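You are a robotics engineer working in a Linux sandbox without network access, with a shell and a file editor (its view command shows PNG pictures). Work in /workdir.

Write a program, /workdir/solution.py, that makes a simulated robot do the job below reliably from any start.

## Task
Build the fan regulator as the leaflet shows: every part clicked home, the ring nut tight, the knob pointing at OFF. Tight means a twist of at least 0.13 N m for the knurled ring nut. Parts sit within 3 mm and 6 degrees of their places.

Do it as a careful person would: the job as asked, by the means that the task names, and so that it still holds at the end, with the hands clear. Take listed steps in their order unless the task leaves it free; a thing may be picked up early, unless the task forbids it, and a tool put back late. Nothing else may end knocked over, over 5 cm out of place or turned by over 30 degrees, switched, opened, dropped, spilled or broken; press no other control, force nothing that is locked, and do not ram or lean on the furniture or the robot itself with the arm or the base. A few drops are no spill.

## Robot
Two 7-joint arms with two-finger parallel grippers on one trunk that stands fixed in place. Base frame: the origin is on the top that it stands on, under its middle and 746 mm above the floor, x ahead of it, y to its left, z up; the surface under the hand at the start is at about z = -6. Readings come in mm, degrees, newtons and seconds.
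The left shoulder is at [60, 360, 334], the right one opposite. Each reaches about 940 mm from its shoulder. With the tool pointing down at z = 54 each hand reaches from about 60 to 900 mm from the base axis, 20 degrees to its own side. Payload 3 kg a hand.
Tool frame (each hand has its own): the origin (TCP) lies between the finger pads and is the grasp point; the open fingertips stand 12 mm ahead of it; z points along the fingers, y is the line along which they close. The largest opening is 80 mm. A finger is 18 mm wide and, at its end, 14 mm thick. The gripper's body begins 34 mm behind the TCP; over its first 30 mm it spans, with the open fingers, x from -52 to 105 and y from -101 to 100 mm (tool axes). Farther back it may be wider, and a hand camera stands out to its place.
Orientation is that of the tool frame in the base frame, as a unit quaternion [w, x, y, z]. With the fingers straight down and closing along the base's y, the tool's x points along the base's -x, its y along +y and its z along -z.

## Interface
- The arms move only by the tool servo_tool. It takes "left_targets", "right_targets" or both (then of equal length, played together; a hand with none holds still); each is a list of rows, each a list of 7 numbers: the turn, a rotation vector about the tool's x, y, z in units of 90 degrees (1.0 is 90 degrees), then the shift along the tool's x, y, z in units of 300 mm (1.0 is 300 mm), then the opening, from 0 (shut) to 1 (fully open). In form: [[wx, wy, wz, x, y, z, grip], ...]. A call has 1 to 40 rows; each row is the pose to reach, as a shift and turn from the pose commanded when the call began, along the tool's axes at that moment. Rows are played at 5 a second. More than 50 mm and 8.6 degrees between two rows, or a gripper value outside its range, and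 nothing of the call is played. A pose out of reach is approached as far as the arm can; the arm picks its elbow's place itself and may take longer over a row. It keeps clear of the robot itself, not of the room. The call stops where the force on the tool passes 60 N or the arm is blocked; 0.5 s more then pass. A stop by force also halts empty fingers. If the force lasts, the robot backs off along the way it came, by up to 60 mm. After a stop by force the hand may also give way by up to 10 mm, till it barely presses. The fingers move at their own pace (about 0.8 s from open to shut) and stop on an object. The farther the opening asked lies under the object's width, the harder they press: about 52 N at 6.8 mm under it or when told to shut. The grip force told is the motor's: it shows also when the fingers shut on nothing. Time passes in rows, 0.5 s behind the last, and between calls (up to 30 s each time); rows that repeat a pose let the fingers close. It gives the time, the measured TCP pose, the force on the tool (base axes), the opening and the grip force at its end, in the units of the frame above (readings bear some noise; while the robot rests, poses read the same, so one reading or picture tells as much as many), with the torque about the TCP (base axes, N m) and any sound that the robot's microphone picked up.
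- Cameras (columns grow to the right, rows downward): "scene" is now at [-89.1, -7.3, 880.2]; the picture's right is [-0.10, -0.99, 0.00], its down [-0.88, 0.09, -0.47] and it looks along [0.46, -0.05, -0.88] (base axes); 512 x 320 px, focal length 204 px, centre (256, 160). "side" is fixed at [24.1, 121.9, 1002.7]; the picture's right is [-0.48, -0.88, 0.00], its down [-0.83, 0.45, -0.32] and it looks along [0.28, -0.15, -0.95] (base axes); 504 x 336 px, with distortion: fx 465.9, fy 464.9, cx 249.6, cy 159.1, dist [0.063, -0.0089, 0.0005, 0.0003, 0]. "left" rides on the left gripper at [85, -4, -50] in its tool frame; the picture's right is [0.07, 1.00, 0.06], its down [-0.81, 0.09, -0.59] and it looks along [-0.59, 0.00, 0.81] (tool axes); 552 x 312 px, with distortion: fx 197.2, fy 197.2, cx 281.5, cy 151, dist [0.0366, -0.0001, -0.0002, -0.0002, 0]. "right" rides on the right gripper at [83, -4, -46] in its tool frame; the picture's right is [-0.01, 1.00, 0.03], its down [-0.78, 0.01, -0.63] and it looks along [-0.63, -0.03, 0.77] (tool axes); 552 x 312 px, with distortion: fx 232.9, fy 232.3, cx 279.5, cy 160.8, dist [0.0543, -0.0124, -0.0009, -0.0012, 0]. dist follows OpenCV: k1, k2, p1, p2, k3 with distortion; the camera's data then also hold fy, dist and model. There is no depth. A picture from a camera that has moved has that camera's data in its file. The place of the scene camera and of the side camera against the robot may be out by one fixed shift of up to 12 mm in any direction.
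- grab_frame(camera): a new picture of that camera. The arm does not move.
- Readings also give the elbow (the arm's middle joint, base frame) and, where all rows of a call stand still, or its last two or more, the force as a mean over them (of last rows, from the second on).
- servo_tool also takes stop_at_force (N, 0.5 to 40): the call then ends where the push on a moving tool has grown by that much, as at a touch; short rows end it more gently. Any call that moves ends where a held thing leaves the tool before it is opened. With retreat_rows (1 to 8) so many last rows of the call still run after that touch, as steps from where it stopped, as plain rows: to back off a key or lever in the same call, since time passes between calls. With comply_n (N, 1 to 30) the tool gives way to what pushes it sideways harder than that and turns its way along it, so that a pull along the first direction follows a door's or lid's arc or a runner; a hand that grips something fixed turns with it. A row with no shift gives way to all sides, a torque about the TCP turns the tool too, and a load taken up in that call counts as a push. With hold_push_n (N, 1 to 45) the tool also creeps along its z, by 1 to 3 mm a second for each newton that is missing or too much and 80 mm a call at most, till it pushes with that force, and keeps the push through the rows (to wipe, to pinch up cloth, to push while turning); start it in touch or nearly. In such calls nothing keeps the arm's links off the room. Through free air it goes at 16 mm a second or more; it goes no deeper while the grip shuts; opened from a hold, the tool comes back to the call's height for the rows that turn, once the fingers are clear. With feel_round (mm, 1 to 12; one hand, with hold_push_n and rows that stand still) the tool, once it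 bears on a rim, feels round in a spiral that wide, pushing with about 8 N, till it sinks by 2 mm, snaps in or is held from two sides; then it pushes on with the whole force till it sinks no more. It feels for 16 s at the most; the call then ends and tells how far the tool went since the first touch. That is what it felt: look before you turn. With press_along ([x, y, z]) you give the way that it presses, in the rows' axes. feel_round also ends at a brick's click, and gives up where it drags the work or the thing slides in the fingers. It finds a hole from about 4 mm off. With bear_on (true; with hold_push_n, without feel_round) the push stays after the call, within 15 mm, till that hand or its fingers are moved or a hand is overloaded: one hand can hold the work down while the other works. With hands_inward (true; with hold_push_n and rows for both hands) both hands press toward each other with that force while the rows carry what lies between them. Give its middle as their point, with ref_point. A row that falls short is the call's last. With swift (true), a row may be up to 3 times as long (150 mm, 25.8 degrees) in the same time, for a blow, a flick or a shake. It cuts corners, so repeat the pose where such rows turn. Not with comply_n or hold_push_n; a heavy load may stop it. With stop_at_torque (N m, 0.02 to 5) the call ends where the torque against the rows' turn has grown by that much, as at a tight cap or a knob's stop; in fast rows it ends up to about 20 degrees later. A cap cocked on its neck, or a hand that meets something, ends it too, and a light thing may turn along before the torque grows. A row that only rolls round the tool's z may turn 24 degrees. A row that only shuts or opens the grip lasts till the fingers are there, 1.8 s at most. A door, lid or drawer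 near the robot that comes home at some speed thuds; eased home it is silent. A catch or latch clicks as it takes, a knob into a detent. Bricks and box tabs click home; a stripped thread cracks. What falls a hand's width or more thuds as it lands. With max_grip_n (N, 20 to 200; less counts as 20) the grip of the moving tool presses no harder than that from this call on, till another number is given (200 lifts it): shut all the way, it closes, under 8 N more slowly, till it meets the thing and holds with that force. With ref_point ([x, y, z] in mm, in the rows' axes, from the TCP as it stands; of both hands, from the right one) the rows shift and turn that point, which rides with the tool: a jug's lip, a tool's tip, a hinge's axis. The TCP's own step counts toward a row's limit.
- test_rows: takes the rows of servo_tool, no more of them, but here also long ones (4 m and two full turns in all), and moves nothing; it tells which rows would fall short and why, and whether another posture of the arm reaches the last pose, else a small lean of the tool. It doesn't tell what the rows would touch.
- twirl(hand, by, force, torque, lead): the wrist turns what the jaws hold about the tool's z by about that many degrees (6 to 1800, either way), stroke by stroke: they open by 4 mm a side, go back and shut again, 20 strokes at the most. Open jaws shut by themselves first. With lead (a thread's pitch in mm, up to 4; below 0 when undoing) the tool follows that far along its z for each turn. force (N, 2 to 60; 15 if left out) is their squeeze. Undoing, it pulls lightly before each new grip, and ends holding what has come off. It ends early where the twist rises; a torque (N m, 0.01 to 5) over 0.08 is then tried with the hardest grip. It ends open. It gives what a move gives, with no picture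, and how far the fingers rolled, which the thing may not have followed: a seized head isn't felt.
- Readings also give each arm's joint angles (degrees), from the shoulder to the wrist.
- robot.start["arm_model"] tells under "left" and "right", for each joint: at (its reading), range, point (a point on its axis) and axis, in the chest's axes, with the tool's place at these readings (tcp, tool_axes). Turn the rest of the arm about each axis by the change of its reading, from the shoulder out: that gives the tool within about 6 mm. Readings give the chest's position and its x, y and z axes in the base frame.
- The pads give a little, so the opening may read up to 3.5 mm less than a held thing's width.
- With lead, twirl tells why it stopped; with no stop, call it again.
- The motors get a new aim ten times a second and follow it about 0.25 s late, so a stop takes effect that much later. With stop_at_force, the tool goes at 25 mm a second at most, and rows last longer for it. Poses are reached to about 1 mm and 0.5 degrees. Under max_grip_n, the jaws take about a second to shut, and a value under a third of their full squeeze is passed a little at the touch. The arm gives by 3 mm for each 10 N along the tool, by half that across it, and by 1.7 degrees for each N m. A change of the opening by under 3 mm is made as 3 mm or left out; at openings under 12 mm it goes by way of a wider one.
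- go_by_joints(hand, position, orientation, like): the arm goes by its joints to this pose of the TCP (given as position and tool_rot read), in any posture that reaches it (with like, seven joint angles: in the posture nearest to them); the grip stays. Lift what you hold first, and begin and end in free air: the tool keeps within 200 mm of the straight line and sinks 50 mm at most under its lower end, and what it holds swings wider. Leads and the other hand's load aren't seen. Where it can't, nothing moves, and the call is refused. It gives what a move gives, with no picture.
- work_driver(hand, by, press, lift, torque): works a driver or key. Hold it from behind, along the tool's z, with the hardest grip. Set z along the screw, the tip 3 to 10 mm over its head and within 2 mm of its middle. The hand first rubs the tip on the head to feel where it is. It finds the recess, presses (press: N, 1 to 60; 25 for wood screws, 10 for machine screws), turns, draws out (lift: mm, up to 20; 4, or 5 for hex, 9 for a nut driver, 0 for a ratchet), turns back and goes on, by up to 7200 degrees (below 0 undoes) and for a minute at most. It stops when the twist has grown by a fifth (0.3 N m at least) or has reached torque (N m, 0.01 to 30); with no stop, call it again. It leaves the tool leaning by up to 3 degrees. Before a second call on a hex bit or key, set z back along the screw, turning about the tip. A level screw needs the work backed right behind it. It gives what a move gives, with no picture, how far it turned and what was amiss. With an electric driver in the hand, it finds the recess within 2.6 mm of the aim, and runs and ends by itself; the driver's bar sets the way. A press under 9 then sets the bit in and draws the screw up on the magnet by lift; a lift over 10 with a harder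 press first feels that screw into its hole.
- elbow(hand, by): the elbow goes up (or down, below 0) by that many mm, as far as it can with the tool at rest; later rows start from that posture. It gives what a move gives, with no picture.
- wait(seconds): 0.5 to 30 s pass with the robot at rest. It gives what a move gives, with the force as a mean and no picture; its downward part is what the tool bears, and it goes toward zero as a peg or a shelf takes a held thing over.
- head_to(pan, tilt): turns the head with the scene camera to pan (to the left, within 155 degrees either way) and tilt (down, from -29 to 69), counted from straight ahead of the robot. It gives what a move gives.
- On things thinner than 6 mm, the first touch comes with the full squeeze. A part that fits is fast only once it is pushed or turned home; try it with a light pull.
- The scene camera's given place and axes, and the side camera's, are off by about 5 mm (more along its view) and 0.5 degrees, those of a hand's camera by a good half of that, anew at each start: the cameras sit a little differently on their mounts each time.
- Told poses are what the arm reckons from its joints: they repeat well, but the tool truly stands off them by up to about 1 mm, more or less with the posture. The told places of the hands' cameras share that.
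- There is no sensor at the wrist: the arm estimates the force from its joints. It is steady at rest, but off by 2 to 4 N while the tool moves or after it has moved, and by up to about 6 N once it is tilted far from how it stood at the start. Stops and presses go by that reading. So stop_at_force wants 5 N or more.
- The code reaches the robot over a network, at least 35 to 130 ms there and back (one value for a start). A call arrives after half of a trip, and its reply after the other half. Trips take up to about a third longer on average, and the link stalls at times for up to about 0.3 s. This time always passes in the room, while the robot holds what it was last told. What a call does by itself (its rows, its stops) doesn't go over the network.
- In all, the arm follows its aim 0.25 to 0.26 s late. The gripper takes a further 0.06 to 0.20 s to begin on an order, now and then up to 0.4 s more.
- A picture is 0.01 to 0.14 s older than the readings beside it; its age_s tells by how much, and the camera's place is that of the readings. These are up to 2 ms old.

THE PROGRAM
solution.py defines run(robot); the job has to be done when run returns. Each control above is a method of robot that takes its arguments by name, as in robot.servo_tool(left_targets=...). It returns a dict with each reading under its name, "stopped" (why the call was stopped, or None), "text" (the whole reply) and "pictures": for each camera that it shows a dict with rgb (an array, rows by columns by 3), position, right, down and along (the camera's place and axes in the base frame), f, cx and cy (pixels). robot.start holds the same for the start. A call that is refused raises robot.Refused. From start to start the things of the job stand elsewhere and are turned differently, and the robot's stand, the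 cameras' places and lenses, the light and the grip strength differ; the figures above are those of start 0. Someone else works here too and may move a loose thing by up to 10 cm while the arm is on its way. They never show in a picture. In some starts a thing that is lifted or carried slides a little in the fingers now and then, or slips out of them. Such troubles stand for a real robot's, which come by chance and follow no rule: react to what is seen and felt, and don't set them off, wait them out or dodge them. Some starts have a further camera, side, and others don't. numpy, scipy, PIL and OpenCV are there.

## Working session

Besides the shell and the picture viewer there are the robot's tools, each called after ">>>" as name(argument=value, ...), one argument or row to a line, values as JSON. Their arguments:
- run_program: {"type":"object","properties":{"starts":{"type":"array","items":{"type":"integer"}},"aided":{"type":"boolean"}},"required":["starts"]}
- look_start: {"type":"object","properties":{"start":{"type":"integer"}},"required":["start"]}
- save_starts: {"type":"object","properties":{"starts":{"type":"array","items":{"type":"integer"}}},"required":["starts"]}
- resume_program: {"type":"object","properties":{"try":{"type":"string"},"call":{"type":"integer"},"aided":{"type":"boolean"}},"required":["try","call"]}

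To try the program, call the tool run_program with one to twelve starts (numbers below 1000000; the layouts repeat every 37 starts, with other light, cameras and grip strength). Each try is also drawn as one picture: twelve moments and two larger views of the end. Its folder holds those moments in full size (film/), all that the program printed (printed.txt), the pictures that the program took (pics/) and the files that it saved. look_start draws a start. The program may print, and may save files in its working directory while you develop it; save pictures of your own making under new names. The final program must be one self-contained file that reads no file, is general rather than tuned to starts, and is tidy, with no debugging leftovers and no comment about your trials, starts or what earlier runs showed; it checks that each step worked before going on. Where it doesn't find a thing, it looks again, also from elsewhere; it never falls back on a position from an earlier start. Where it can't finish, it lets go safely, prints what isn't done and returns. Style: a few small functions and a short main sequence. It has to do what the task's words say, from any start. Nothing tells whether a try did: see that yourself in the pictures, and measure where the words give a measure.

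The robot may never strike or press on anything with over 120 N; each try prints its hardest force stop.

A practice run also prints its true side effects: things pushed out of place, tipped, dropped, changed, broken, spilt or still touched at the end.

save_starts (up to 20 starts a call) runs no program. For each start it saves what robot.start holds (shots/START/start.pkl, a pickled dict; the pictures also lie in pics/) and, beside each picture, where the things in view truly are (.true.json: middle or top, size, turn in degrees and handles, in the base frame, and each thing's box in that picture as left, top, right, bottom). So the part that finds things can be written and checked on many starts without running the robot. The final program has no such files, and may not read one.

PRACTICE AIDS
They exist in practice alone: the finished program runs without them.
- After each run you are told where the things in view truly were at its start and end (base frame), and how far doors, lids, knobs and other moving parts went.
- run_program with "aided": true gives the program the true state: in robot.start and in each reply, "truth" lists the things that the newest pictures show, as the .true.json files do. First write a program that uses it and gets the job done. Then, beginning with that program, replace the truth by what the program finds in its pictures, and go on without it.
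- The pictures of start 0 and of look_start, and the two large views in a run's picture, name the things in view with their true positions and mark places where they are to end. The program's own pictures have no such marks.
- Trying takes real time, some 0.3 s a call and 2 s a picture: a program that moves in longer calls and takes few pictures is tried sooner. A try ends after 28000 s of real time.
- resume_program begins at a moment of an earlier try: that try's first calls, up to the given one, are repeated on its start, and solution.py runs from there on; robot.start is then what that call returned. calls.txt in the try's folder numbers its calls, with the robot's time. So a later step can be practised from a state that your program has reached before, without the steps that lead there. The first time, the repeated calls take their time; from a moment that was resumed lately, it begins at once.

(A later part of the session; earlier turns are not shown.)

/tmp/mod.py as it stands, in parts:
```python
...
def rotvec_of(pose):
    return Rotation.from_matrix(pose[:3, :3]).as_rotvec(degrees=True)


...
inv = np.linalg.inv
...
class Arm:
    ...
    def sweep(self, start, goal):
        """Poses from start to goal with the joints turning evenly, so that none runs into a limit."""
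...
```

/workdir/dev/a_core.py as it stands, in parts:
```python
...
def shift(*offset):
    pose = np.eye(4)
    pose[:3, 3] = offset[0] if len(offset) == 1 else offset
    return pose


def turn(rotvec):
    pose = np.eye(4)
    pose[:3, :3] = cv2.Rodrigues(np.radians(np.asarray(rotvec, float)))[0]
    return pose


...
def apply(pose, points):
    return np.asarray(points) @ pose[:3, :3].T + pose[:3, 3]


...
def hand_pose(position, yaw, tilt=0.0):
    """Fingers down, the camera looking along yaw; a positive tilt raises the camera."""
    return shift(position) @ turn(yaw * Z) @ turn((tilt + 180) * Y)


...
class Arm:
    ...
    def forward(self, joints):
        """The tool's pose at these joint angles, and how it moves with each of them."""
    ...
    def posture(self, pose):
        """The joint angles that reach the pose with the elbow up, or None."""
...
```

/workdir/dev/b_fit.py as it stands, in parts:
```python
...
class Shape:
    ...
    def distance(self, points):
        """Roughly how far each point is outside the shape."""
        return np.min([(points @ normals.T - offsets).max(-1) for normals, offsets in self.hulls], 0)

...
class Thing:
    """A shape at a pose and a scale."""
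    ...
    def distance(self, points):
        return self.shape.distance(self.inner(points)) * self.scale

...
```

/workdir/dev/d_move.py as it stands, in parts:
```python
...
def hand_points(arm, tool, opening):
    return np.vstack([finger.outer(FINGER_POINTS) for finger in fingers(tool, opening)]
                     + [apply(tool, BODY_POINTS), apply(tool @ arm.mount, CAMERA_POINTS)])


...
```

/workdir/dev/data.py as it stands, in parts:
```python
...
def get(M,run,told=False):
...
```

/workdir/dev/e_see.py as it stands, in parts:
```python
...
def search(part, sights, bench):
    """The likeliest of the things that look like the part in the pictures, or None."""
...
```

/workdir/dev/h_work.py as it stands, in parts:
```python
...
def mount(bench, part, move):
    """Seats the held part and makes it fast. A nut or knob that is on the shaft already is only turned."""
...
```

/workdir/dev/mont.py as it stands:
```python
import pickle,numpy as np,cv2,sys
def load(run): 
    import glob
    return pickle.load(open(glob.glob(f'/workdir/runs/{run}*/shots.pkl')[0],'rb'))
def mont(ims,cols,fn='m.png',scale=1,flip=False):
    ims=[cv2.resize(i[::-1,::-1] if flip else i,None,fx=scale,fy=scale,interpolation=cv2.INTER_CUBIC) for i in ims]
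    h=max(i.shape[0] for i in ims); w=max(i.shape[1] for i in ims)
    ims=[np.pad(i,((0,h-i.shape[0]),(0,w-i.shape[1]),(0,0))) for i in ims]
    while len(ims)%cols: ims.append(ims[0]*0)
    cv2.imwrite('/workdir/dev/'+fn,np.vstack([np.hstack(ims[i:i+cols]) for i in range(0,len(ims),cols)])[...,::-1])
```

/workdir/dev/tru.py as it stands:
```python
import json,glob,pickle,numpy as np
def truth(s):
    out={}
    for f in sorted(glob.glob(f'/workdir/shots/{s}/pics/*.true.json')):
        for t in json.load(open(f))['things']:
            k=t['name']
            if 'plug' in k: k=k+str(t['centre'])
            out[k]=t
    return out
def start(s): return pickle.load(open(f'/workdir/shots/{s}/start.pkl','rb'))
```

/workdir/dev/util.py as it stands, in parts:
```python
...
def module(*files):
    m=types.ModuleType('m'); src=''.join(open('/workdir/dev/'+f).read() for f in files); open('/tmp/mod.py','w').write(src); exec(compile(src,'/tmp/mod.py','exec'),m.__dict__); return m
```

View /workdir/dev/m.png

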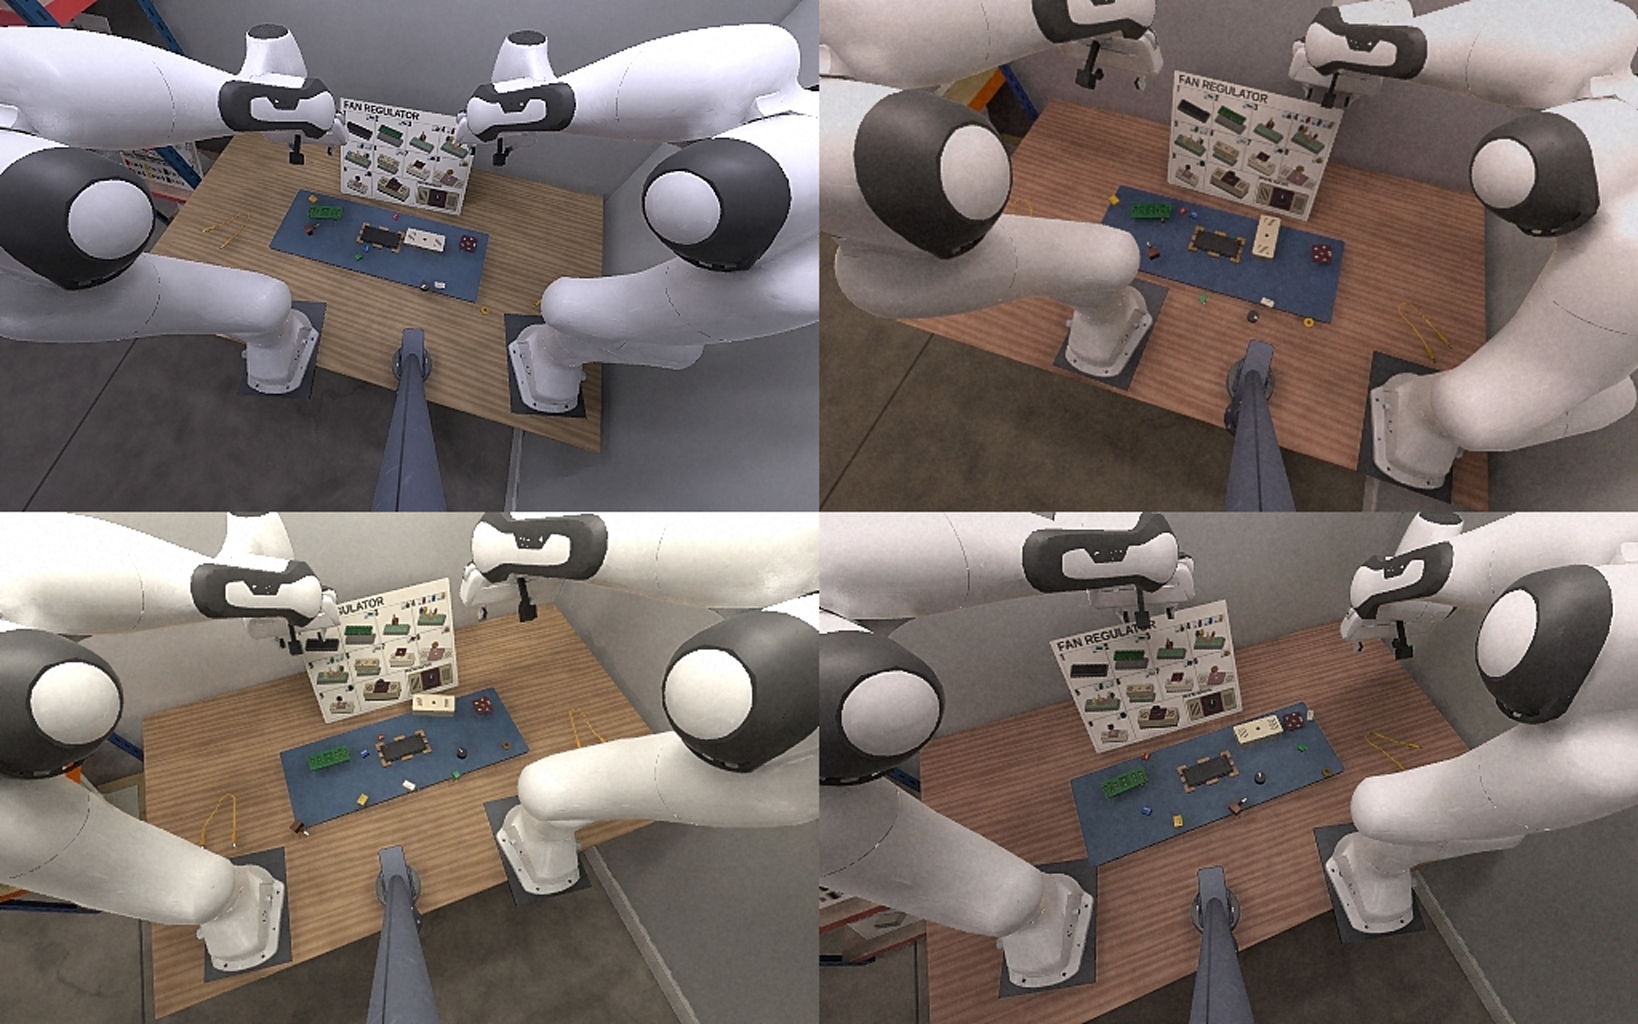

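```bash
cd /workdir/dev; cat > w3.py <<'E'
from util import *
import tru as TR,re,sys,glob
M=module('a_core.py')
def spheres(arm,q):
    pose=np.eye(4); P=[];Ax=[]
    for (p,a,f),ang in zip(arm.links,q):
        P.append(M.apply(pose,p)); Ax.append(pose[:3,:3]@a); pose=pose@M.shift(p)@M.turn((ang-f)*a)@M.shift(-p)
    return np.array([P[3]+56*Ax[3],P[3]-56*Ax[3],P[2]-90*Ax[2],P[4]-290*Ax[4]]),P,Ax
def calls(run):
    for l in open(f'/workdir/runs/{run}/spy.txt'):
        m=re.search(r'\[(-?\d+(?:, -?\d+){6})\]',l); w=l.split()
        if m: yield int(w[0]),w[2],w[3],np.array(eval(m.group(0)),float)
if __name__=='__main__':
  for d in sorted(glob.glob('/workdir/runs/'+sys.argv[1]+'*')):
    run=d.split('/')[-1]; n=int(run.split('start')[1])%37
    r=types.SimpleNamespace(start=TR.start(n)); arms={s[0]:M.Arm(r,s,[]) for s in ('left','right')}
    b=TR.truth(n)['regulator base']; y=np.radians(b['yaw']); ex=np.array([np.cos(y),np.sin(y),0])
    out=[]
    for k,name,side,q in calls(run):
        a=arms[side]; S,P,Ax=spheres(a,q); e=((S-a.shoulder)@ex*-a.sign).max()+55
        out.append((side,e,e+abs((a.shoulder-b['centre'])@ex),k,a.forward(q)[0][:3,3].round(),q.astype(int).tolist()))
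    for side in 'rl':
      for lo,hi in ((0,200),(200,999)):
        o=sorted([x for x in out if x[0]==side and lo<x[4][2]<hi],key=lambda x:-x[1])[:3 if n==6 else 1]
        for x in o: print(n,side,'out %.0f x_nest %.0f'%x[1:3],*x[3:])
E
python w3.py 023
```

```text
10 r out 98 x_nest 432 8 [ 275. -330.  199.] [1, -27, 5, 165, 5, 73, 2]
10 r out 208 x_nest 542 431 [ 373. -364.  661.] [42, -37, -22, 99, -14, 115, 18]
10 l out 153 x_nest 534 24 [281. 409. 199.] [8, -27, -18, 164, -12, 73, 0]
10 l out 264 x_nest 646 893 [374. 367. 660.] [49, -39, -25, 99, -17, 116, 22]
11 r out 74 x_nest 486 238 [ 284. -178.  124.] [24, -9, 16, 163, 4, 45, -132]
11 r out 222 x_nest 635 337 [ 298. -275.  219.] [56, -30, -43, 158, -9, 76, 27]
11 l out 138 x_nest 438 790 [370. 194. 166.] [46, -16, -20, 164, -11, 32, -1]
11 l out 273 x_nest 574 359 [481. 463. 237.] [13, -1, -25, 132, -5, 69, -9]
12 r out 122 x_nest 546 8 [ 266. -332.  199.] [2, -28, 4, 166, 4, 74, 2]
12 r out 246 x_nest 670 148 [ 377. -359.  661.] [59, -41, -28, 98, -21, 118, 27]
12 l out 208 x_nest 486 34 [278. 411. 199.] [3, -26, -13, 164, -10, 73, -2]
12 l out 280 x_nest 558 814 [375. 362. 660.] [66, -44, -30, 98, -24, 120, 31]
13 r out 124 x_nest 471 503 [ 346. -346.   75.] [6, 3, -8, 161, 23, 40, -166]
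13 r out 244 x_nest 592 389 [ 374. -362.  661.] [58, -41, -28, 98, -20, 118, 26]
13 l out 122 x_nest 489 399 [278. 420. 107.] [19, -1, -32, 160, -5, 61, -85]
13 l out 283 x_nest 650 295 [373. 358. 660.] [54, -40, -26, 99, -19, 117, 25]
14 r out 124 x_nest 575 762 [ 286. -444.  106.] [22, 2, -40, 157, -2, 62, -77]
14 r out 233 x_nest 683 748 [ 453. -308.  591.] [64, -35, -36, 105, -20, 103, 34]
14 l out 106 x_nest 374 101 [384. 279.  29.] [-8, 17, 27, 158, 74, 6, 39]
14 l out 157 x_nest 425 29 [461. 407. 211.] [1, -3, -7, 139, -2, 64, -4]
2 r out 55 x_nest 474 266 [228. -45.  77.] [2, 9, 52, 162, -32, 14, -95]
2 r out 120 x_nest 539 20 [ 376. -363.  659.] [5, -32, -3, 100, -2, 112, 2]
2 l out 340 x_nest 640 779 [240. 575. 115.] [-36, -8, -15, 164, -3, 44, 3]
2 l out 259 x_nest 560 250 [378. 366. 658.] [-129, 39, 154, 99, -18, 116, 22]
3 r out 86 x_nest 512 764 [ 410. -293.   76.] [0, 6, 8, 158, 64, 27, -142]
3 r out 235 x_nest 661 708 [ 374. -361.  661.] [50, -39, -25, 99, -17, 116, 23]
3 l out 155 x_nest 445 27 [273. 407. 198.] [2, -27, -12, 165, -9, 73, -2]
3 l out 252 x_nest 542 281 [485. 464. 238.] [0, -1, -12, 132, -5, 68, -10]
4 r out 89 x_nest 533 965 [ 261. -329.  101.] [38, -3, -27, 164, -6, 59, -73]
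4 r out 242 x_nest 687 335 [ 301. -279.  227.] [58, -34, -46, 158, -12, 77, 30]
4 l out 356 x_nest 618 593 [380. 353.  18.] [105, -48, -116, 166, 46, -25, -123]
4 l out 315 x_nest 577 358 [477. 471. 230.] [18, 0, -31, 132, -5, 69, -11]
5 r out 325 x_nest 719 706 [ 204. -533.  106.] [36, -42, -95, 157, -42, 77, -72]
5 r out 221 x_nest 615 318 [ 373. -359.  662.] [43, -37, -22, 99, -14, 115, 19]
5 l out 133 x_nest 452 379 [449. 280.  77.] [-16, 10, 24, 156, -16, 15, -127]
5 l out 197 x_nest 515 30 [463. 407. 216.] [11, -4, -17, 139, -3, 64, -4]
6 r out 62 x_nest 599 759 [196. -70. 115.] [70, -2, -5, 157, -1, 45, -158]
6 r out 56 x_nest 593 132 [381. -97. 187.] [21, -1, 17, 141, 5, 56, -72]
6 r out 48 x_nest 585 763 [190. -80.  86.] [63, 2, 2, 159, 0, 39, -54]
6 r out 183 x_nest 720 767 [ 392. -349.  645.] [32, -33, -17, 101, -10, 111, 10]
6 r out 183 x_nest 720 768 [ 392. -349.  645.] [32, -33, -17, 101, -10, 111, 10]
6 r out 179 x_nest 716 766 [ 403. -330.  632.] [32, -32, -16, 103, -9, 108, 7]
6 l out 247 x_nest 430 448 [372. 511.  87.] [-1, 7, -24, 152, 5, 42, -59]
6 l out 241 x_nest 424 451 [361. 508.  76.] [2, 8, -27, 154, 7, 39, -181]
6 l out 211 x_nest 394 455 [345. 500.  19.] [-4, 17, -20, 158, 109, 27, -161]
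6 l out 306 x_nest 489 200 [461. 281. 575.] [78, -39, -42, 106, -25, 103, 36]
6 l out 208 x_nest 392 484 [378. 365. 661.] [39, -36, -21, 99, -13, 114, 16]
6 l out 194 x_nest 378 483 [413. 337. 631.] [39, -32, -21, 102, -12, 108, 19]
7 r out 71 x_nest 512 197 [ 365. -178.  181.] [14, -8, 15, 150, 8, 57, -52]
7 r out 191 x_nest 632 727 [ 380. -356.  661.] [32, -34, -17, 99, -10, 113, 13]
7 l out 142 x_nest 419 32 [274. 404. 199.] [-2, -27, -7, 165, -7, 73, -3]
7 l out 244 x_nest 521 220 [488. 473. 236.] [10, 0, -23, 131, -5, 68, -10]
9 r out 68 x_nest 537 464 [ 356. -186.  194.] [5, -11, 23, 150, 11, 62, -51]
9 r out 229 x_nest 698 84 [ 437. -321.  613.] [59, -35, -32, 103, -19, 106, 22]
9 l out 212 x_nest 461 373 [437. 378.  22.] [47, 30, -49, 149, 90, 46, -157]
9 l out 244 x_nest 493 493 [484. 472. 236.] [-6, 0, -7, 131, -5, 69, -11]
```

```bash
cd /workdir/dev; export OMP_NUM_THREADS=1; cat > w4.py <<'E'
from w3 import *
import scipy.optimize as so
data=[]
for run in ['023_start10','023_start12','023_start6','023_start13']:
    n=int(run.split('start')[1]); r=types.SimpleNamespace(start=TR.start(n)); arms={s[0]:M.Arm(r,s,[]) for s in ('left','right')}
    last={}
    for l in open(f'/workdir/runs/{run}/spy.txt'):
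        m=re.search(r'\[(-?\d+(?:, -?\d+){6})\]',l); w=l.split(); q=np.array(eval(m.group(0)),float); side=w[3]
        rows=re.search(r"targets': (\d+)}",l)
        if rows and side in last and 6<=int(rows.group(1))<24 and 'stopped' not in l: data.append((arms[side],last[side],q,int(rows.group(1))))
        last[side]=q
print(len(data))
D=[]
for a,q0,q1,n in data:
    path=a.sweep(a.forward(q0)[0],a.forward(q1)[0])
    if abs(len(path)+2-n)<=1: D.append((a,q0,q1,path))
print(len(D))
def sim(a,q,path,W,k=0):
    q=q.copy()
    for pose in path:
        for it in range(2):
            r,J=a.forward(q); e=np.r_[pose[:3,3]-r[:3,3],M.rotvec_of(pose@M.inv(r))]
            Ji=W[:,None]*np.linalg.pinv(J*W)
            q=q+Ji@e+(np.eye(7)-Ji@J)@(k*(a.rest-q))*(it==0)
    return q
for a,*_ in D: a.rest=np.array([0,0,0,90,0,73,-45.])
for k in (0,0.003,0.01,0.03,0.1):
    E=np.array([sim(a,q0,p,np.ones(7),k)[2]-q1[2] for a,q0,q1,p in D[::2]]); print(k,np.abs(E).mean(),np.percentile(np.abs(E),[50,90,100]),np.abs([q1[2]-q0[2] for a,q0,q1,p in D[::2]]).mean())
for a,q0,q1,p in D[::8]: print(a.side,q0,q1,sim(a,q0,p,np.ones(7)).round())
E
python w4.py
```

```text
592
503
0 1.8539589372576073 [ 0.76  3.51 31.85] 12.587301587301587
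0.003 1.9745932830234123 [ 0.94  3.92 31.1 ] 12.587301587301587
0.01 2.809738785293941 [ 1.7   6.3  29.39] 12.587301587301587
0.03 5.842992749858906 [ 4.42 13.13 31.05] 12.587301587301587
0.1 12.739868971441867 [10.2  26.55 53.63] 12.587301587301587
right [ -3. -16.   1. 134.   0.  62.  -2.] [ -2. -32.   1. 100.   1. 112.  -1.] [ -2. -32.   1. 100.   1. 112.  -1.]
left [  8. -27. -18. 164. -12.  73.   0.] [ 12.  -3. -18. 139.  -3.  64.  -4.] [ 13.  -3. -19. 139.  -3.  64.  -4.]
right [  3. -32.  -1. 100.  -1. 112.   1.] [ 24.  28.  16. 123.  21.  57.  32.] [ 24.  28.  16. 123.  21.  57.  32.]
right [ 60.  14.  -6. 146.   4.  20. -21.] [ 79.  16. -24. 145.  18.  22.  69.] [ 78.  16. -23. 145.  17.  22.  69.]
right [  43.   26.   27.  130.  -24.   28. -151.] [ 56.  26.  15. 128. -14.  28. -99.] [ 56.  26.  15. 128. -14.  28. -99.]
right [  40.   20.   28.  142.  -24.   22. -151.] [  35.   29.   31.  125.    0.   50. -144.] [  34.   29.   32.  125.   -1.   50. -144.]
right [ 48.  13.  10. 151.  -8.  17.   6.] [ 64.  11.  -5. 153.   4.  15.  86.] [ 64.  11.  -5. 153.   4.  15.  86.]
right [ 81.  26. -12. 126.  11.  28.   0.] [  58.   24.   11.  130.  -10.   27. -104.] [  58.   24.   11.  130.  -10.   27. -104.]
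right [  26.   14.   26.  146.  -16.   23. -114.] [ 44.  14.   8. 144.  -4.  23.  -4.] [ 46.  14.   6. 144.  -3.  23.  -5.]
left [-14.   0.   1. 131.  -5.  69. -10.] [  1.   0.  15. 131.   6.  68.  13.] [  1.  -0.  15. 131.   6.  68.  13.]
left [  44.    9.   17.  151.   -4.   41. -175.] [ 40.   5.  18. 165.  -8.  11. -85.] [ 52.   5.   7. 165.  -3.  11. -89.]
left [ 88.  20.  -6. 140. -54.  58. -23.] [  52.   10.  -14.  149.   26.   44. -165.] [  38.   10.   -1.  149.   23.   43. -163.]
left [ 68.  17.   7. 144.  -6.  20. -48.] [ 72.   4. -10. 165.   4.  12.  29.] [ 75.   4. -13. 165.   5.  12.  28.]
left [ 79.  15. -23. 143.  14.  24. -27.] [ 95.  19. -39. 141.  27.  27.  64.] [ 97.  19. -40. 141.  28.  27.  63.]
left [ 62.  51.  -1.  78.   1.  50. -30.] [ 78.  51. -24.  83.  24.  50.  77.] [ 77.  51. -23.  83.  23.  50.  78.]
left [ 22. -16.   6. 165.   4.  31. -10.] [55. 55. 22. 76.  7. 71. 50.] [56. 55. 21. 76.  8. 71. 50.]
left [   3.    9.   48.  150.  -16.   25. -145.] [  37.   32.   37.  125.  -36.   34. -110.] [  37.   32.   37.  125.  -36.   34. -110.]
right [ -1. -32.   0. 100.   0. 112.   0.] [  2. -28.   4. 166.   4.  74.   2.] [  2. -28.   4. 166.   4.  74.   2.]
left [ 20.   2.   3. 132.   9.  64.  18.] [ 25. -16.   8. 156.  20.  68.  20.] [ 26. -16.   7. 156.  20.  68.  20.]
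right [ 40.  17.  17. 156.  28. -14.  -2.] [64. 45. -8. 92.  9. 44. -9.] [ 69.  46. -13.  92.  15.  45. -12.]
left [ 66.  26.   9. 130. -39.  71. -16.] [ 50.  12.  10. 152.  -8.  16. -23.] [ 46.  12.  13. 152. -11.  16. -21.]
left [ 49.  24.  16. 149.  -3. -16. -14.] [ 71.  25.   6. 130. -36.  71. -16.] [103.  27. -26. 131. -23.  65. -26.]
right [ 69.  50.   2.  84. -33.  88. -28.] [  26.   24.   32.  132.   -2.   49. -150.] [  20.   26.   38.  132.   -6.   49. -147.]
right [70. 46. -6. 90.  6. 44. 62.] [ 52.  49.  17.  86. -18.  47. -44.] [ 53.  49.  16.  86. -17.  47. -44.]
right [ 60.  17.  -5. 137.   4.  25. -68.] [ 82.  19. -28. 138.  19.  27.  39.] [ 81.  19. -27. 138.  18.  27.  40.]
left [104.   8. -41. 164.  26.  12.  38.] [ 94.   9. -33. 162.  22.  12.  10.] [ 96.   9. -34. 162.  23.  12.   9.]
left [  54.   16.   10.  147.   -8.   18. -169.] [ 81.  18. -12. 142.  10.  20. -61.] [ 81.  18. -12. 142.  10.  20. -61.]
left [  64.    9.  -16.  153.   32.   41. -162.] [ 68.   6. -11. 164.   7.  10. -40.] [ 87.   7. -27. 164.  18.  11. -48.]
left [ 47.  28.  14. 122. -12.  32. -62.] [ 40.  10.  11. 147.  -5.  23. -48.] [ 42.  10.  10. 147.  -4.  23. -48.]
left [ 59.  10.  -5. 147.   2.  23. -99.] [  48.   17.    4.  131.   -1.   52. -157.] [  50.   17.    2.  131.   -0.   52. -158.]
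left [ 56.  11.  -6. 144.   2.  25.  19.] [ 65.  19. -16. 128.   5.  54.  75.] [ 63.  19. -14. 128.   4.  54.  76.]
left [ 69.  26.  -2. 127.   1.  28. -84.] [  50.   24.   15.  131.  -14.   26. -165.] [  49.   24.   16.  131.  -14.   26. -165.]
right [ 12. -32.  -7. 100.  -4. 112.   5.] [ 14. -29.  -8. 165.   0.  74.   8.] [ 13. -29.  -7. 165.   0.  74.   8.]
left [  6.   2.  18. 133.   8.  64.  20.] [ 13. -18.  21. 156.  24.  70.  18.] [ 12. -18.  22. 156.  24.  70.  18.]
right [ 83.  56. -19.  77.  25.  34.  17.] [ 88.  55. -24.  82.  35.  29.  50.] [ 88.  55. -25.  82.  36.  29.  50.]
right [  7. -24.   9. 158.  11.  77.   9.] [  4.  -2.   8. 133.   4.  69.   9.] [  4.  -2.   8. 133.   4.  69.   9.]
left [ 29. -20.  -6. 156.  10.  73.  18.] [ 22.   4. -11. 160.   1.  55.  10.] [ 23.   4. -12. 160.   1.  55.  10.]
right [ 34.   6.  20. 160. -10.  14. -55.] [ 51.  32.  14. 116. -13.  33. -17.] [ 51.  32.  14. 116. -13.  33. -17.]
right [ 51.  27.  -3. 127.  15.  76.   7.] [  34.   16.   12.  144.   39.   34. -140.] [  26.   17.   20.  144.   35.   33. -138.]
right [  42.   49.   25.   90.  -26.   47. -162.] [ 67.  47.  -4.  88.   4.  45. -22.] [ 67.  47.  -4.  88.   4.  45. -22.]
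right [ 73.  35.  -6. 106.   5.  39. -26.] [  51.   34.   17.  110.  -14.   38. -134.] [  50.   34.   18.  110.  -14.   38. -134.]
right [  8. -21.  27. 149.  25.  79.  20.] [ -6. -32.   2. 100.   2. 112.  -3.] [ -6. -32.   2. 100.   2. 112.  -3.]
left [   2.    8.  -27.  154.    7.   39. -181.] [  -3.    3.  -21.  164.   95.   21. -146.] [  -1.    3.  -23.  164.   95.   21. -146.]
right [  46.   32.   21.  113.  -18.   37. -101.] [  41.   48.   32.   88.  -24.   72. -160.] [  42.   48.   31.   88.  -23.   72. -160.]
right [ 50.  28.  15. 125. -25.  78.  -6.] [  15.   17.   29.  144.   31.   32. -134.] [  -1.   21.   44.  145.   20.   29. -126.]
right [ 55.  11.  14. 156. -13.  14. -38.] [  28.   12.   35.  157.  -27.   15. -151.] [  27.   12.   36.  157.  -28.   15. -150.]
right [ 76.  26. -13. 123.  11.  32.  85.] [ 68.  22. -14. 132.  12.  26.  75.] [ 69.  22. -15. 132.  13.  26.  75.]
right [ 46.  10.  -2. 154.   1.  16. -47.] [  20.    9.   18.  156.  -12.   15. -160.] [  23.    9.   15.  156.  -10.   15. -161.]
right [ -5.  -5.   8. 140.   2.  65.   2.] [ 10.   7.  22. 126.   9.  64.  28.] [ 10.   7.  22. 126.   9.  64.  28.]
left [ 31.  14.  20. 148. -13.  20. -27.] [ 49.  11.   1. 151.   0.  18.  80.] [ 50.  11.  -0. 151.   1.  18.  79.]
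right [  23.   27.   32.  126.  -18.   53. -171.] [  38.   41.   28.  104.  -28.   42. -158.] [  38.   41.   28.  104.  -28.   42. -158.]
right [  50.   47.   15.   87.  -14.   48. -140.] [ 66.  48.  -7.  85.   7.  47. -32.] [ 67.  48.  -8.  85.   8.  47. -33.]
right [ 99.  28. -27. 125.  25.  32.  53.] [ 75.  16. -18. 143.  12.  22. -50.] [ 71.  16. -15. 143.   9.  22. -48.]
left [ 67.  17.   0. 142.  -1.  21.  -2.] [ 81.  18. -13. 141.  11.  21.  58.] [ 80.  18. -12. 141.  10.  21.  59.]
left [ 72.  11. -19. 147.   9.  23.  75.] [ 54. -40. -26.  99. -19. 117.  25.] [ 54. -40. -26.  99. -19. 117.  25.]
right [  47.    9.   10.  150.   -2.   41. -181.] [  50.    9.   11.  152.  -20.   44. -191.] [  50.    9.   11.  152.  -20.   44. -191.]
left [ 19.   0. -32. 159.  -5.  61. -98.] [ 16. -33.  -9. 100.  -5. 112.   6.] [ 13. -33.  -8. 100.  -4. 112.   5.]
right [ 64.  16.  -6. 140.   4.  24. -43.] [ 59.  15.  -2. 139.   1.  26. -63.] [ 60.  15.  -3. 139.   1.  26. -63.]
right [  74.   15.   -3.  145.   81.   20. -126.] [ 87.  16. -24. 148. -42.  57. -21.] [102.  18. -38. 149. -37.  54. -25.]
right [  96.   10.  -29.  153.   50.   39. -152.] [108.  21. -43. 149. -35.  52. -27.] [131.  34. -61. 151. -14.  45. -42.]
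right [ 77.  15. -20. 144.  13.  23. -51.] [ 73.  13. -16. 142.   9.  26. -71.] [ 74.  13. -17. 142.   9.  26. -71.]
left [ 71.  58.   1.  67.  -1.  55. 102.] [67. 59.  8. 66. -9. 56. 60.] [67. 59.  8. 66. -9. 56. 60.]
left [ 70.  29.   3. 120.  -3.  31. -65.] [  36.   10.   15.  148.   -4.   28. -165.] [  35.   10.   16.  148.   -4.   28. -165.]
```

```bash
cd /workdir/dev; export OMP_NUM_THREADS=1; cat > w5.py <<'E'
from w3 import *
M=module('a_core.py','b_fit.py','c_kit.py','d_move.py')
def sim(a,q,path):
    out=[]
    for pose in path:
        for it in range(2):
            r,J=a.forward(q); q=q+np.linalg.pinv(J)@np.r_[pose[:3,3]-r[:3,3],M.rotvec_of(pose@M.inv(r))]
        out.append(q)
    return out
r=types.SimpleNamespace(start=TR.start(3)); a=M.Arm(r,'right',[])
for q in ([10,0,0,55,0,125,10],[10,0,0,45,0,135,10],[10,-5,0,55,0,130,10],[10,0,0,55,0,150,10],[10,-5,0,45,0,140,10]): print(q,a.forward(q)[0][:3,3])
for y in (370,120):
  for x in (225,260,300,340,390,420):
    print(y,x,[(t,np.round(a.posture(M.hand_pose([x,40-y,290],0,t)@M.shift(-a.mount[:3,3]))[[1,3,5]]).astype(int).tolist()) for t in (20,31,40,50,60)])
P=[10,0,0,50,0,130,10]
for n in range(40):
    r=types.SimpleNamespace(start=TR.start(n)); T=TR.truth(n); b=T['regulator base']; y=np.radians(b['yaw']); ex=np.array([np.cos(y),np.sin(y),0]); ey=np.cross(M.Z,ex)
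    res=[]
    for s in ('right','left'):
        a=M.Arm(r,s,[]); path=a.sweep(a.pose,a.forward(P)[0]); Q=sim(a,a.joints,path)
        o=[((spheres(a,q)[0]-a.shoulder)@ex*-a.sign).max()+55 for q in [a.joints]+Q]
        N=M.shift(*b['centre'][:2],b['foot_top_z'][0])@M.turn(b['yaw']*M.Z); lx=(np.array(T['fan regulator leaflet']['centre'])-b['centre'])@ex
        L=M.Thing(M.LEAFLET_ROOM,N@M.shift(lx,162,-7)@M.turn(60*M.X))
        c=[L.distance(M.hand_points(a,p,80)).min() for p in [a.pose]+path]; f=max(((M.hand_points(a,p,80)-b['centre'])@ey).max() for p in path)
        res+=['%s out %.0f->%.0f leaflet %.0f->%.0f front %.0f->%.0f'%(s[0],o[0],max(o),c[0],min(c),((M.hand_points(a,a.pose,80)-b['centre'])@ey).max(),f)]
    print(n,*res)
E
python w5.py
```

```text
[10, 0, 0, 55, 0, 125, 10] [ 491.04 -284.03  731.13]
[10, 0, 0, 45, 0, 135, 10] [ 437.8  -293.41  773.15]
[10, -5, 0, 55, 0, 130, 10] [ 437.89 -293.39  759.3 ]
[10, 0, 0, 55, 0, 150, 10] [ 396.93 -300.62  713.31]
[10, -5, 0, 45, 0, 140, 10] [ 381.25 -303.38  796.45]
370 225 [(20, [-35, 168, 66]), (31, [-27, 165, 73]), (40, [-21, 163, 78]), (50, [-14, 160, 84]), (60, [-8, 158, 90])]
370 260 [(20, [-27, 163, 64]), (31, [-20, 159, 72]), (40, [-14, 156, 78]), (50, [-8, 154, 84]), (60, [-2, 152, 91])]
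370 300 [(20, [-19, 156, 63]), (31, [-13, 152, 71]), (40, [-7, 149, 78]), (50, [-2, 146, 85]), (60, [3, 144, 92])]
370 340 [(20, [-12, 149, 63]), (31, [-6, 145, 72]), (40, [-1, 142, 79]), (50, [4, 139, 87]), (60, [9, 136, 95])]
370 390 [(20, [-4, 140, 64]), (31, [2, 136, 74]), (40, [6, 132, 82]), (50, [11, 129, 90]), (60, [16, 126, 98])]
370 420 [(20, [1, 134, 65]), (31, [6, 130, 75]), (40, [11, 126, 83]), (50, [15, 123, 92]), (60, [20, 120, 100])]
120 225 [(20, [-13, 151, 58]), (31, [-8, 148, 65]), (40, [-3, 146, 72]), (50, [1, 143, 79]), (60, [6, 141, 87])]
120 260 [(20, [-9, 146, 59]), (31, [-3, 143, 67]), (40, [1, 140, 74]), (50, [5, 138, 81]), (60, [10, 136, 89])]
120 300 [(20, [-4, 140, 60]), (31, [1, 137, 69]), (40, [5, 134, 76]), (50, [10, 131, 84]), (60, [14, 129, 92])]
120 340 [(20, [2, 134, 62]), (31, [6, 130, 71]), (40, [10, 127, 79]), (50, [15, 124, 87]), (60, [19, 122, 95])]
120 390 [(20, [8, 125, 64]), (31, [13, 121, 74]), (40, [17, 118, 82]), (50, [21, 115, 91]), (60, [25, 112, 99])]
120 420 [(20, [12, 120, 66]), (31, [17, 115, 76]), (40, [21, 112, 84]), (50, [25, 108, 93]), (60, [29, 105, 102])]
0 r out 102->105 leaflet 222->218 front 97->205 l out 62->86 leaflet 38->38 front 309->346
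1 r out 105->108 leaflet 202->202 front 148->215 l out 35->84 leaflet 40->40 front 292->344
2 r out 96->99 leaflet 68->66 front 309->344 l out 66->93 leaflet 116->116 front 238->294
3 r out 108->108 leaflet 80->80 front 319->347 l out 94->105 leaflet 101->101 front 237->283
4 r out 87->87 leaflet 41->41 front 339->368 l out 99->112 leaflet 127->127 front 229->266
5 r out 107->107 leaflet 76->75 front 313->344 l out 59->108 leaflet 57->57 front 271->305
6 r out 6->97 leaflet -13->-13 front 388->406 l out 149->149 leaflet 166->166 front 206->279
7 r out 58->89 leaflet 67->67 front 300->322 l out 104->104 leaflet 84->84 front 272->294
8 r out 106->106 leaflet 77->77 front 277->341 l out 79->114 leaflet 78->78 front 247->297
9 r out 103->103 leaflet 63->63 front 325->348 l out 89->102 leaflet 101->101 front 268->290
10 r out 113->113 leaflet 134->126 front 207->284 l out 21->86 leaflet 22->22 front 310->361
11 r out 110->110 leaflet 128->128 front 216->291 l out 87->108 leaflet 148->148 front 194->250
12 r out 103->103 leaflet 72->72 front 305->342 l out 101->115 leaflet 40->40 front 288->312
13 r out 92->107 leaflet 111->109 front 205->283 l out 79->84 leaflet 51->51 front 346->361
14 r out 82->89 leaflet 69->69 front 385->391 l out 106->106 leaflet 85->85 front 270->309
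15 r out 96->96 leaflet 68->68 front 267->328 l out 95->112 leaflet 88->88 front 261->278
16 r out 119->119 leaflet 151->148 front 245->307 l out 87->110 leaflet 0->0 front 371->375
17 r out 105->111 leaflet 166->166 front 182->226 l out 111->111 leaflet 156->156 front 204->268
18 r out 54->76 leaflet 68->68 front 263->331 l out 104->114 leaflet 196->195 front 124->203
19 r out 115->115 leaflet 165->156 front 200->260 l out 72->88 leaflet 96->96 front 264->304
20 r out 87->105 leaflet 62->62 front 314->326 l out 79->86 leaflet 44->44 front 333->354
21 r out 112->112 leaflet 181->175 front 225->287 l out 84->108 leaflet 125->125 front 236->265
22 r out 110->110 leaflet 161->157 front 160->252 l out 68->94 leaflet 100->100 front 247->292
23 r out 190->190 leaflet 171->170 front 160->235 l out 78->84 leaflet 16->16 front 358->374
24 r out 93->93 leaflet 30->30 front 373->398 l out 93->112 leaflet 111->111 front 237->273
25 r out 115->115 leaflet 175->141 front 235->312 l out 53->94 leaflet 64->64 front 307->335
26 r out 106->106 leaflet 142->130 front 222->314 l out 53->114 leaflet 143->143 front 215->251
27 r out 6->99 leaflet 25->25 front 347->356 l out 206->206 leaflet 198->187 front 115->249
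28 r out 94->104 leaflet 105->105 front 283->292 l out 110->110 leaflet 85->85 front 295->317
29 r out 104->105 leaflet 180->172 front 165->268 l out 18->91 leaflet 47->47 front 338->366
30 r out 108->111 leaflet 149->145 front 160->248 l out 67->79 leaflet 21->21 front 310->365
31 r out 119->120 leaflet 190->184 front 111->218 l out 33->73 leaflet 81->81 front 290->339
32 r out 82->92 leaflet 140->112 front 216->347 l out 26->115 leaflet 41->41 front 335->337
33 r out 112->112 leaflet 180->180 front 181->254 l out 54->102 leaflet 104->104 front 274->299
34 r out 39->91 leaflet 25->25 front 355->361 l out 110->110 leaflet 140->138 front 180->260
35 r out 104->104 leaflet 171->171 front 191->254 l out 93->105 leaflet 117->117 front 247->271
36 r out 103->104 leaflet 169->169 front 169->241 l out 87->88 leaflet 85->85 front 294->321
37 r out 114->114 leaflet 98->95 front 262->300 l out 79->86 leaflet 88->88 front 257->313
38 r out 116->116 leaflet 141->138 front 180->260 l out -21->84 leaflet -16->-16 front 395->407
39 r out 100->100 leaflet 91->91 front 279->312 l out 69->93 leaflet 34->34 front 296->343
```

```bash
cd /workdir/runs; for d in 023_start{2,4,5,6,14}; do echo == $d; grep "stock ring" $d/log.txt; awk '/^ring nut/{f=1} f' $d/log.txt | grep -v -E " short | stock|File|\^|^    [a-z]" | sed 's/  */ /g; s/\[ /[/g' | cut -c1-170; done; cd ../dev; cat c11.py c12.py; python - <<'E'
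import tru as TR, numpy as np
for n in range(37):
    T=TR.truth(n); b=T['regulator base']; y=np.radians(b['yaw']); R=np.array([[np.cos(y),np.sin(y)],[-np.sin(y),np.cos(y)]])
    f=lambda t:(R@(np.array(t['centre'][:2])-b['centre'][:2])).round().astype(int).tolist()
    t=T.get('knurled ring nut')
    print(n,t and (f(t),t['centre'],t['tilt']),[f(t) for k,t in T.items() if 'plug' in k])
E
```

```text
== 023_start2
 stock ring nut [-0.03, 0.0, 0.16, 0.14] err [-25.7 823.1  -4.6] tilt 102/0
ring nut t1218 call 770
 locate ['l125', 'l127'] q0.34 a0.60 err [-26.2 824.1 -4.5] tilt 75/0
 FAILED the ring nut is not where it seemed to be t1238 call 784
Traceback (most recent call last):
IndexError: list index out of range

real 1228 cpu 86 pics 128
== 023_start4
 stock ring nut [0.78, 0.0, 0.06, 0.1] err [0.1 0.2 0. ] tilt 0/0 yaw 114
 stock ring nut [0.72, 0.12, 0.09, 0.05] err [-0.  -0.2 -0.4] tilt 0/0 yaw -0
ring nut t1391 call 949
 locate ['r160', 'r162'] q0.67 a0.99 err [0.6 0.5 0.1] tilt 0/0 yaw -173
 FAILED no way to take the ring nut was found t1405 call 1018
Traceback (most recent call last):
IndexError: list index out of range

real 1499 cpu 127 pics 163
== 023_start5
 stock ring nut [0.0, 0.02, 0.14, 0.01] err [ -87.2 -222.2    2.8] tilt 68/0
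ring nut t1078 call 691
 locate ['r116', 'r118'] q0.00 a0.00 none
 FAILED the ring nut is not where it seemed to be t1113 call 713
Traceback (most recent call last):
IndexError: list index out of range

real 1145 cpu 85 pics 119
== 023_start6
 stock ring nut [0.81, 0.0, 0.1, 0.01] err [-0.5 -0.3 -0.3] tilt 0/0 yaw 92
 stock ring nut [0.74, 0.08, 0.01] err [-0.5 -0.1 -0.9] tilt 0/0 yaw 88
 stock ring nut [0.75, 0.13] err [-0.6 -0.  -0.3] tilt 0/0 yaw 84
ring nut t1170 call 752
 locate ['r140', 'r142'] q0.72 a0.91 err [-0.6 -0.3 -0.7] tilt 0/0 yaw -59
 FAILED the arm was stopped on its way t1196 call 767
Traceback (most recent call last):
IndexError: list index out of range

real 1297 cpu 119 pics 143
== 023_start14
 stock ring nut [0.0, 0.0, 0.15, 0.08] err [ -36.5 -154.9   -4.1] tilt 79/0
ring nut t1195 call 746
 locate ['r128', 'r130'] q0.46 a0.63 err [-36.6 -154.7 -4.3] tilt 73/0
 lower stopped [-0.25 -0.92 5.92] [0.5 0.4 1.3] stopped in row 9 (left hand): the force on the tool changed by as much as was asked; the commanded pose now lies on the ro
 FAILED the hand met something on its way down t1249 call 778
Traceback (most recent call last):
IndexError: list index out of range

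real 1258 cpu 90 pics 132
from data import *
import time,sys,types
M=module('a_core.py','b_fit.py','c_kit.py','d_move.py','e_see.py','f_plan.py','g_bench.py')
ALL=RUNS+['006_start3','006_start7','006_start13','006_start17']
def bench(r):
    V,arms,N=get(M,r,told=True); B=M.Bench(types.SimpleNamespace(start=TR.start(int(r.split('start')[1])%37)))
    for k,(m,P,s) in pickle.load(open(f'/tmp/cal_{r}.pkl','rb')).items(): arms[k].mount=m; B.nests[arms[k]]=M.Thing(M.NEST,P,s); B.active=arms[k]
    l=V[0].T['fan regulator leaflet']; B.leaflet=M.Thing(M.LEAFLET,M.shift(*l['centre'][:2],l['foot_top_z'][0])@M.turn(l['yaw']*M.Z)@M.shift(0,-96.4,4.7)@M.turn(60*M.X))
    return V,B
if __name__=='__main__':
  for r in ALL[int(sys.argv[1])::2]:
    V,B=bench(r); vs=[v for v in V if v.tag=='survey']; out=[]; t=time.time()
    L,q=M.find_leaflet(vs,B.nest); out.append('leaf %.2f %.0f'%(q,np.linalg.norm(L.position-B.leaflet.position)))
    def versus(p,th):
        sc=sorted([o[0] for o in M.search.debug[1:]]+[0,0])[::-1]; T=vs[-1].T[TN.get(p.name,p.name)]
        e=np.linalg.norm(th.outer(p.shape.high[2]/2*M.Z)-T['centre']) if th else 999
        out.append('%s %.0f/%.0f%s'%(p.name[:3],sc[0]*100,sc[1]*100,' ERR%.0f'%e if e>3 else ''))
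    M.versus=versus; M.log=lambda *a:0
    M.take_stock(B,vs); print(r[9:],*out,'%.0fs'%(time.time()-t),flush=True)
from c11 import *
ims=[]
cases=eval(sys.argv[1])
for r,name in cases:
    r=[x for x in ALL if x.endswith('start%d'%r)][0]
    V,B=bench(r); vs=[v for v in V if v.tag=='survey']; S=B.sights(vs); p=getattr(M,name)
    for o in M.PARTS:
        if o.size.prod()>p.size.prod():
            T=vs[-1].T[TN.get(o.name,o.name)]; B.loose[o]=M.Thing(o.shape,M.shift(T['centre'])@M.turn(T['yaw']*M.Z)@M.turn((T['tilt']>45)*90*M.Y)@M.shift(0,0,-o.shape.high[2]/2))
    M.search(p,S,B); T=vs[-1].T[TN.get(p.name,p.name)]
    opts=sorted(M.search.debug[1:],key=lambda o:-o[0])[:3]
    row=[]
    for sc,th in opts:
        vv=sorted([v for v in vs if M.in_sight(v,th.position[None])[0]],key=lambda v:np.linalg.norm(v.camera[:3,3]-th.position))
        e=np.linalg.norm(th.outer(p.middle)-T['centre'])
        print(r,name,round(sc,2),th.position,B.nest.inner(th.position),len(vv),'err %.0f'%e)
        for v in (vv*2)[:2]:
            im=overlay(M,v,th,30,3); cv2.putText(im,'%s %d %s'%(r[9:],sc*100,'OK' if e<10 else ''),(2,14),0,.5,(0,255,0)); row.append(im)
    ims+=row+[row[0]*0]*(6-len(row))
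mont(ims,6)
0 ([357, -149], [241.0, -378.0, -3.0], 0) [[521, -140], [540, -122]]
1 ([273, -91], [301.0, -372.0, 12.0], 0) []
2 ([328, -102], [250.0, -262.0, 11.0], 0) []
3 ([321, -98], [221.0, -271.0, 10.0], 0) []
4 ([384, -84], [177.0, -321.0, -3.0], 0) []
5 ([237, -83], [243.0, -227.0, 9.0], 0) []
6 ([277, -137], [177.0, -98.0, -2.0], 0) []
7 ([330, -121], [227.0, -261.0, 6.0], 50) []
8 ([313, -159], [107.0, -251.0, -6.0], 0) []
9 ([271, -90], [252.0, -175.0, 10.0], 0) []
10 ([285, -163], [200.0, -295.0, -3.0], 0) [[469, -77]]
11 ([269, -121], [190.0, -234.0, 13.0], 0) []
12 ([289, -76], [206.0, -256.0, 7.0], 0) []
13 ([383, -74], [299.0, -366.0, 2.0], 0) [[520, -132]]
14 ([321, -58], [251.0, -243.0, 9.0], 0) []
15 ([364, -114], [183.0, -350.0, -3.0], 0) []
16 ([348, -136], [151.0, -260.0, 0.0], 0) [[494, -99]]
17 ([332, -106], [292.0, -177.0, 4.0], 60) [[548, -94]]
18 ([365, -145], [162.0, -205.0, 1.0], 0) []
19 ([303, -130], [255.0, -291.0, 8.0], 0) [[483, -97], [534, -101]]
20 ([261, -118], [233.0, -130.0, 13.0], 0) []
21 ([303, -157], [172.0, -176.0, 0.0], 0) [[556, -72]]
22 ([306, -76], [292.0, -347.0, 13.0], 0) [[487, -113]]
23 ([393, -154], [240.0, -376.0, -1.0], 0) [[484, -88], [491, -129]]
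24 ([257, -106], [185.0, -222.0, 7.0], 0) []
25 ([347, -133], [210.0, -337.0, 2.0], 0) [[542, -116]]
26 None [[545, -55], [518, -135]]
27 ([283, -86], [278.0, -124.0, 11.0], 0) []
28 ([283, -159], [220.0, -131.0, 2.0], 0) []
29 None [[476, -160], [564, -154]]
30 ([318, -66], [325.0, -289.0, 10.0], 0) [[484, -129]]
31 ([286, -118], [297.0, -329.0, 10.0], 0) [[487, -177]]
32 ([283, -46], [222.0, -342.0, 12.0], 0) [[576, -141]]
33 ([398, -80], [234.0, -386.0, -2.0], 0) []
34 ([287, -108], [247.0, -178.0, 14.0], 0) []
35 ([269, -159], [178.0, -259.0, -4.0], 0) []
36 ([284, -137], [234.0, -267.0, 2.0], 90) [[510, -118]]
```

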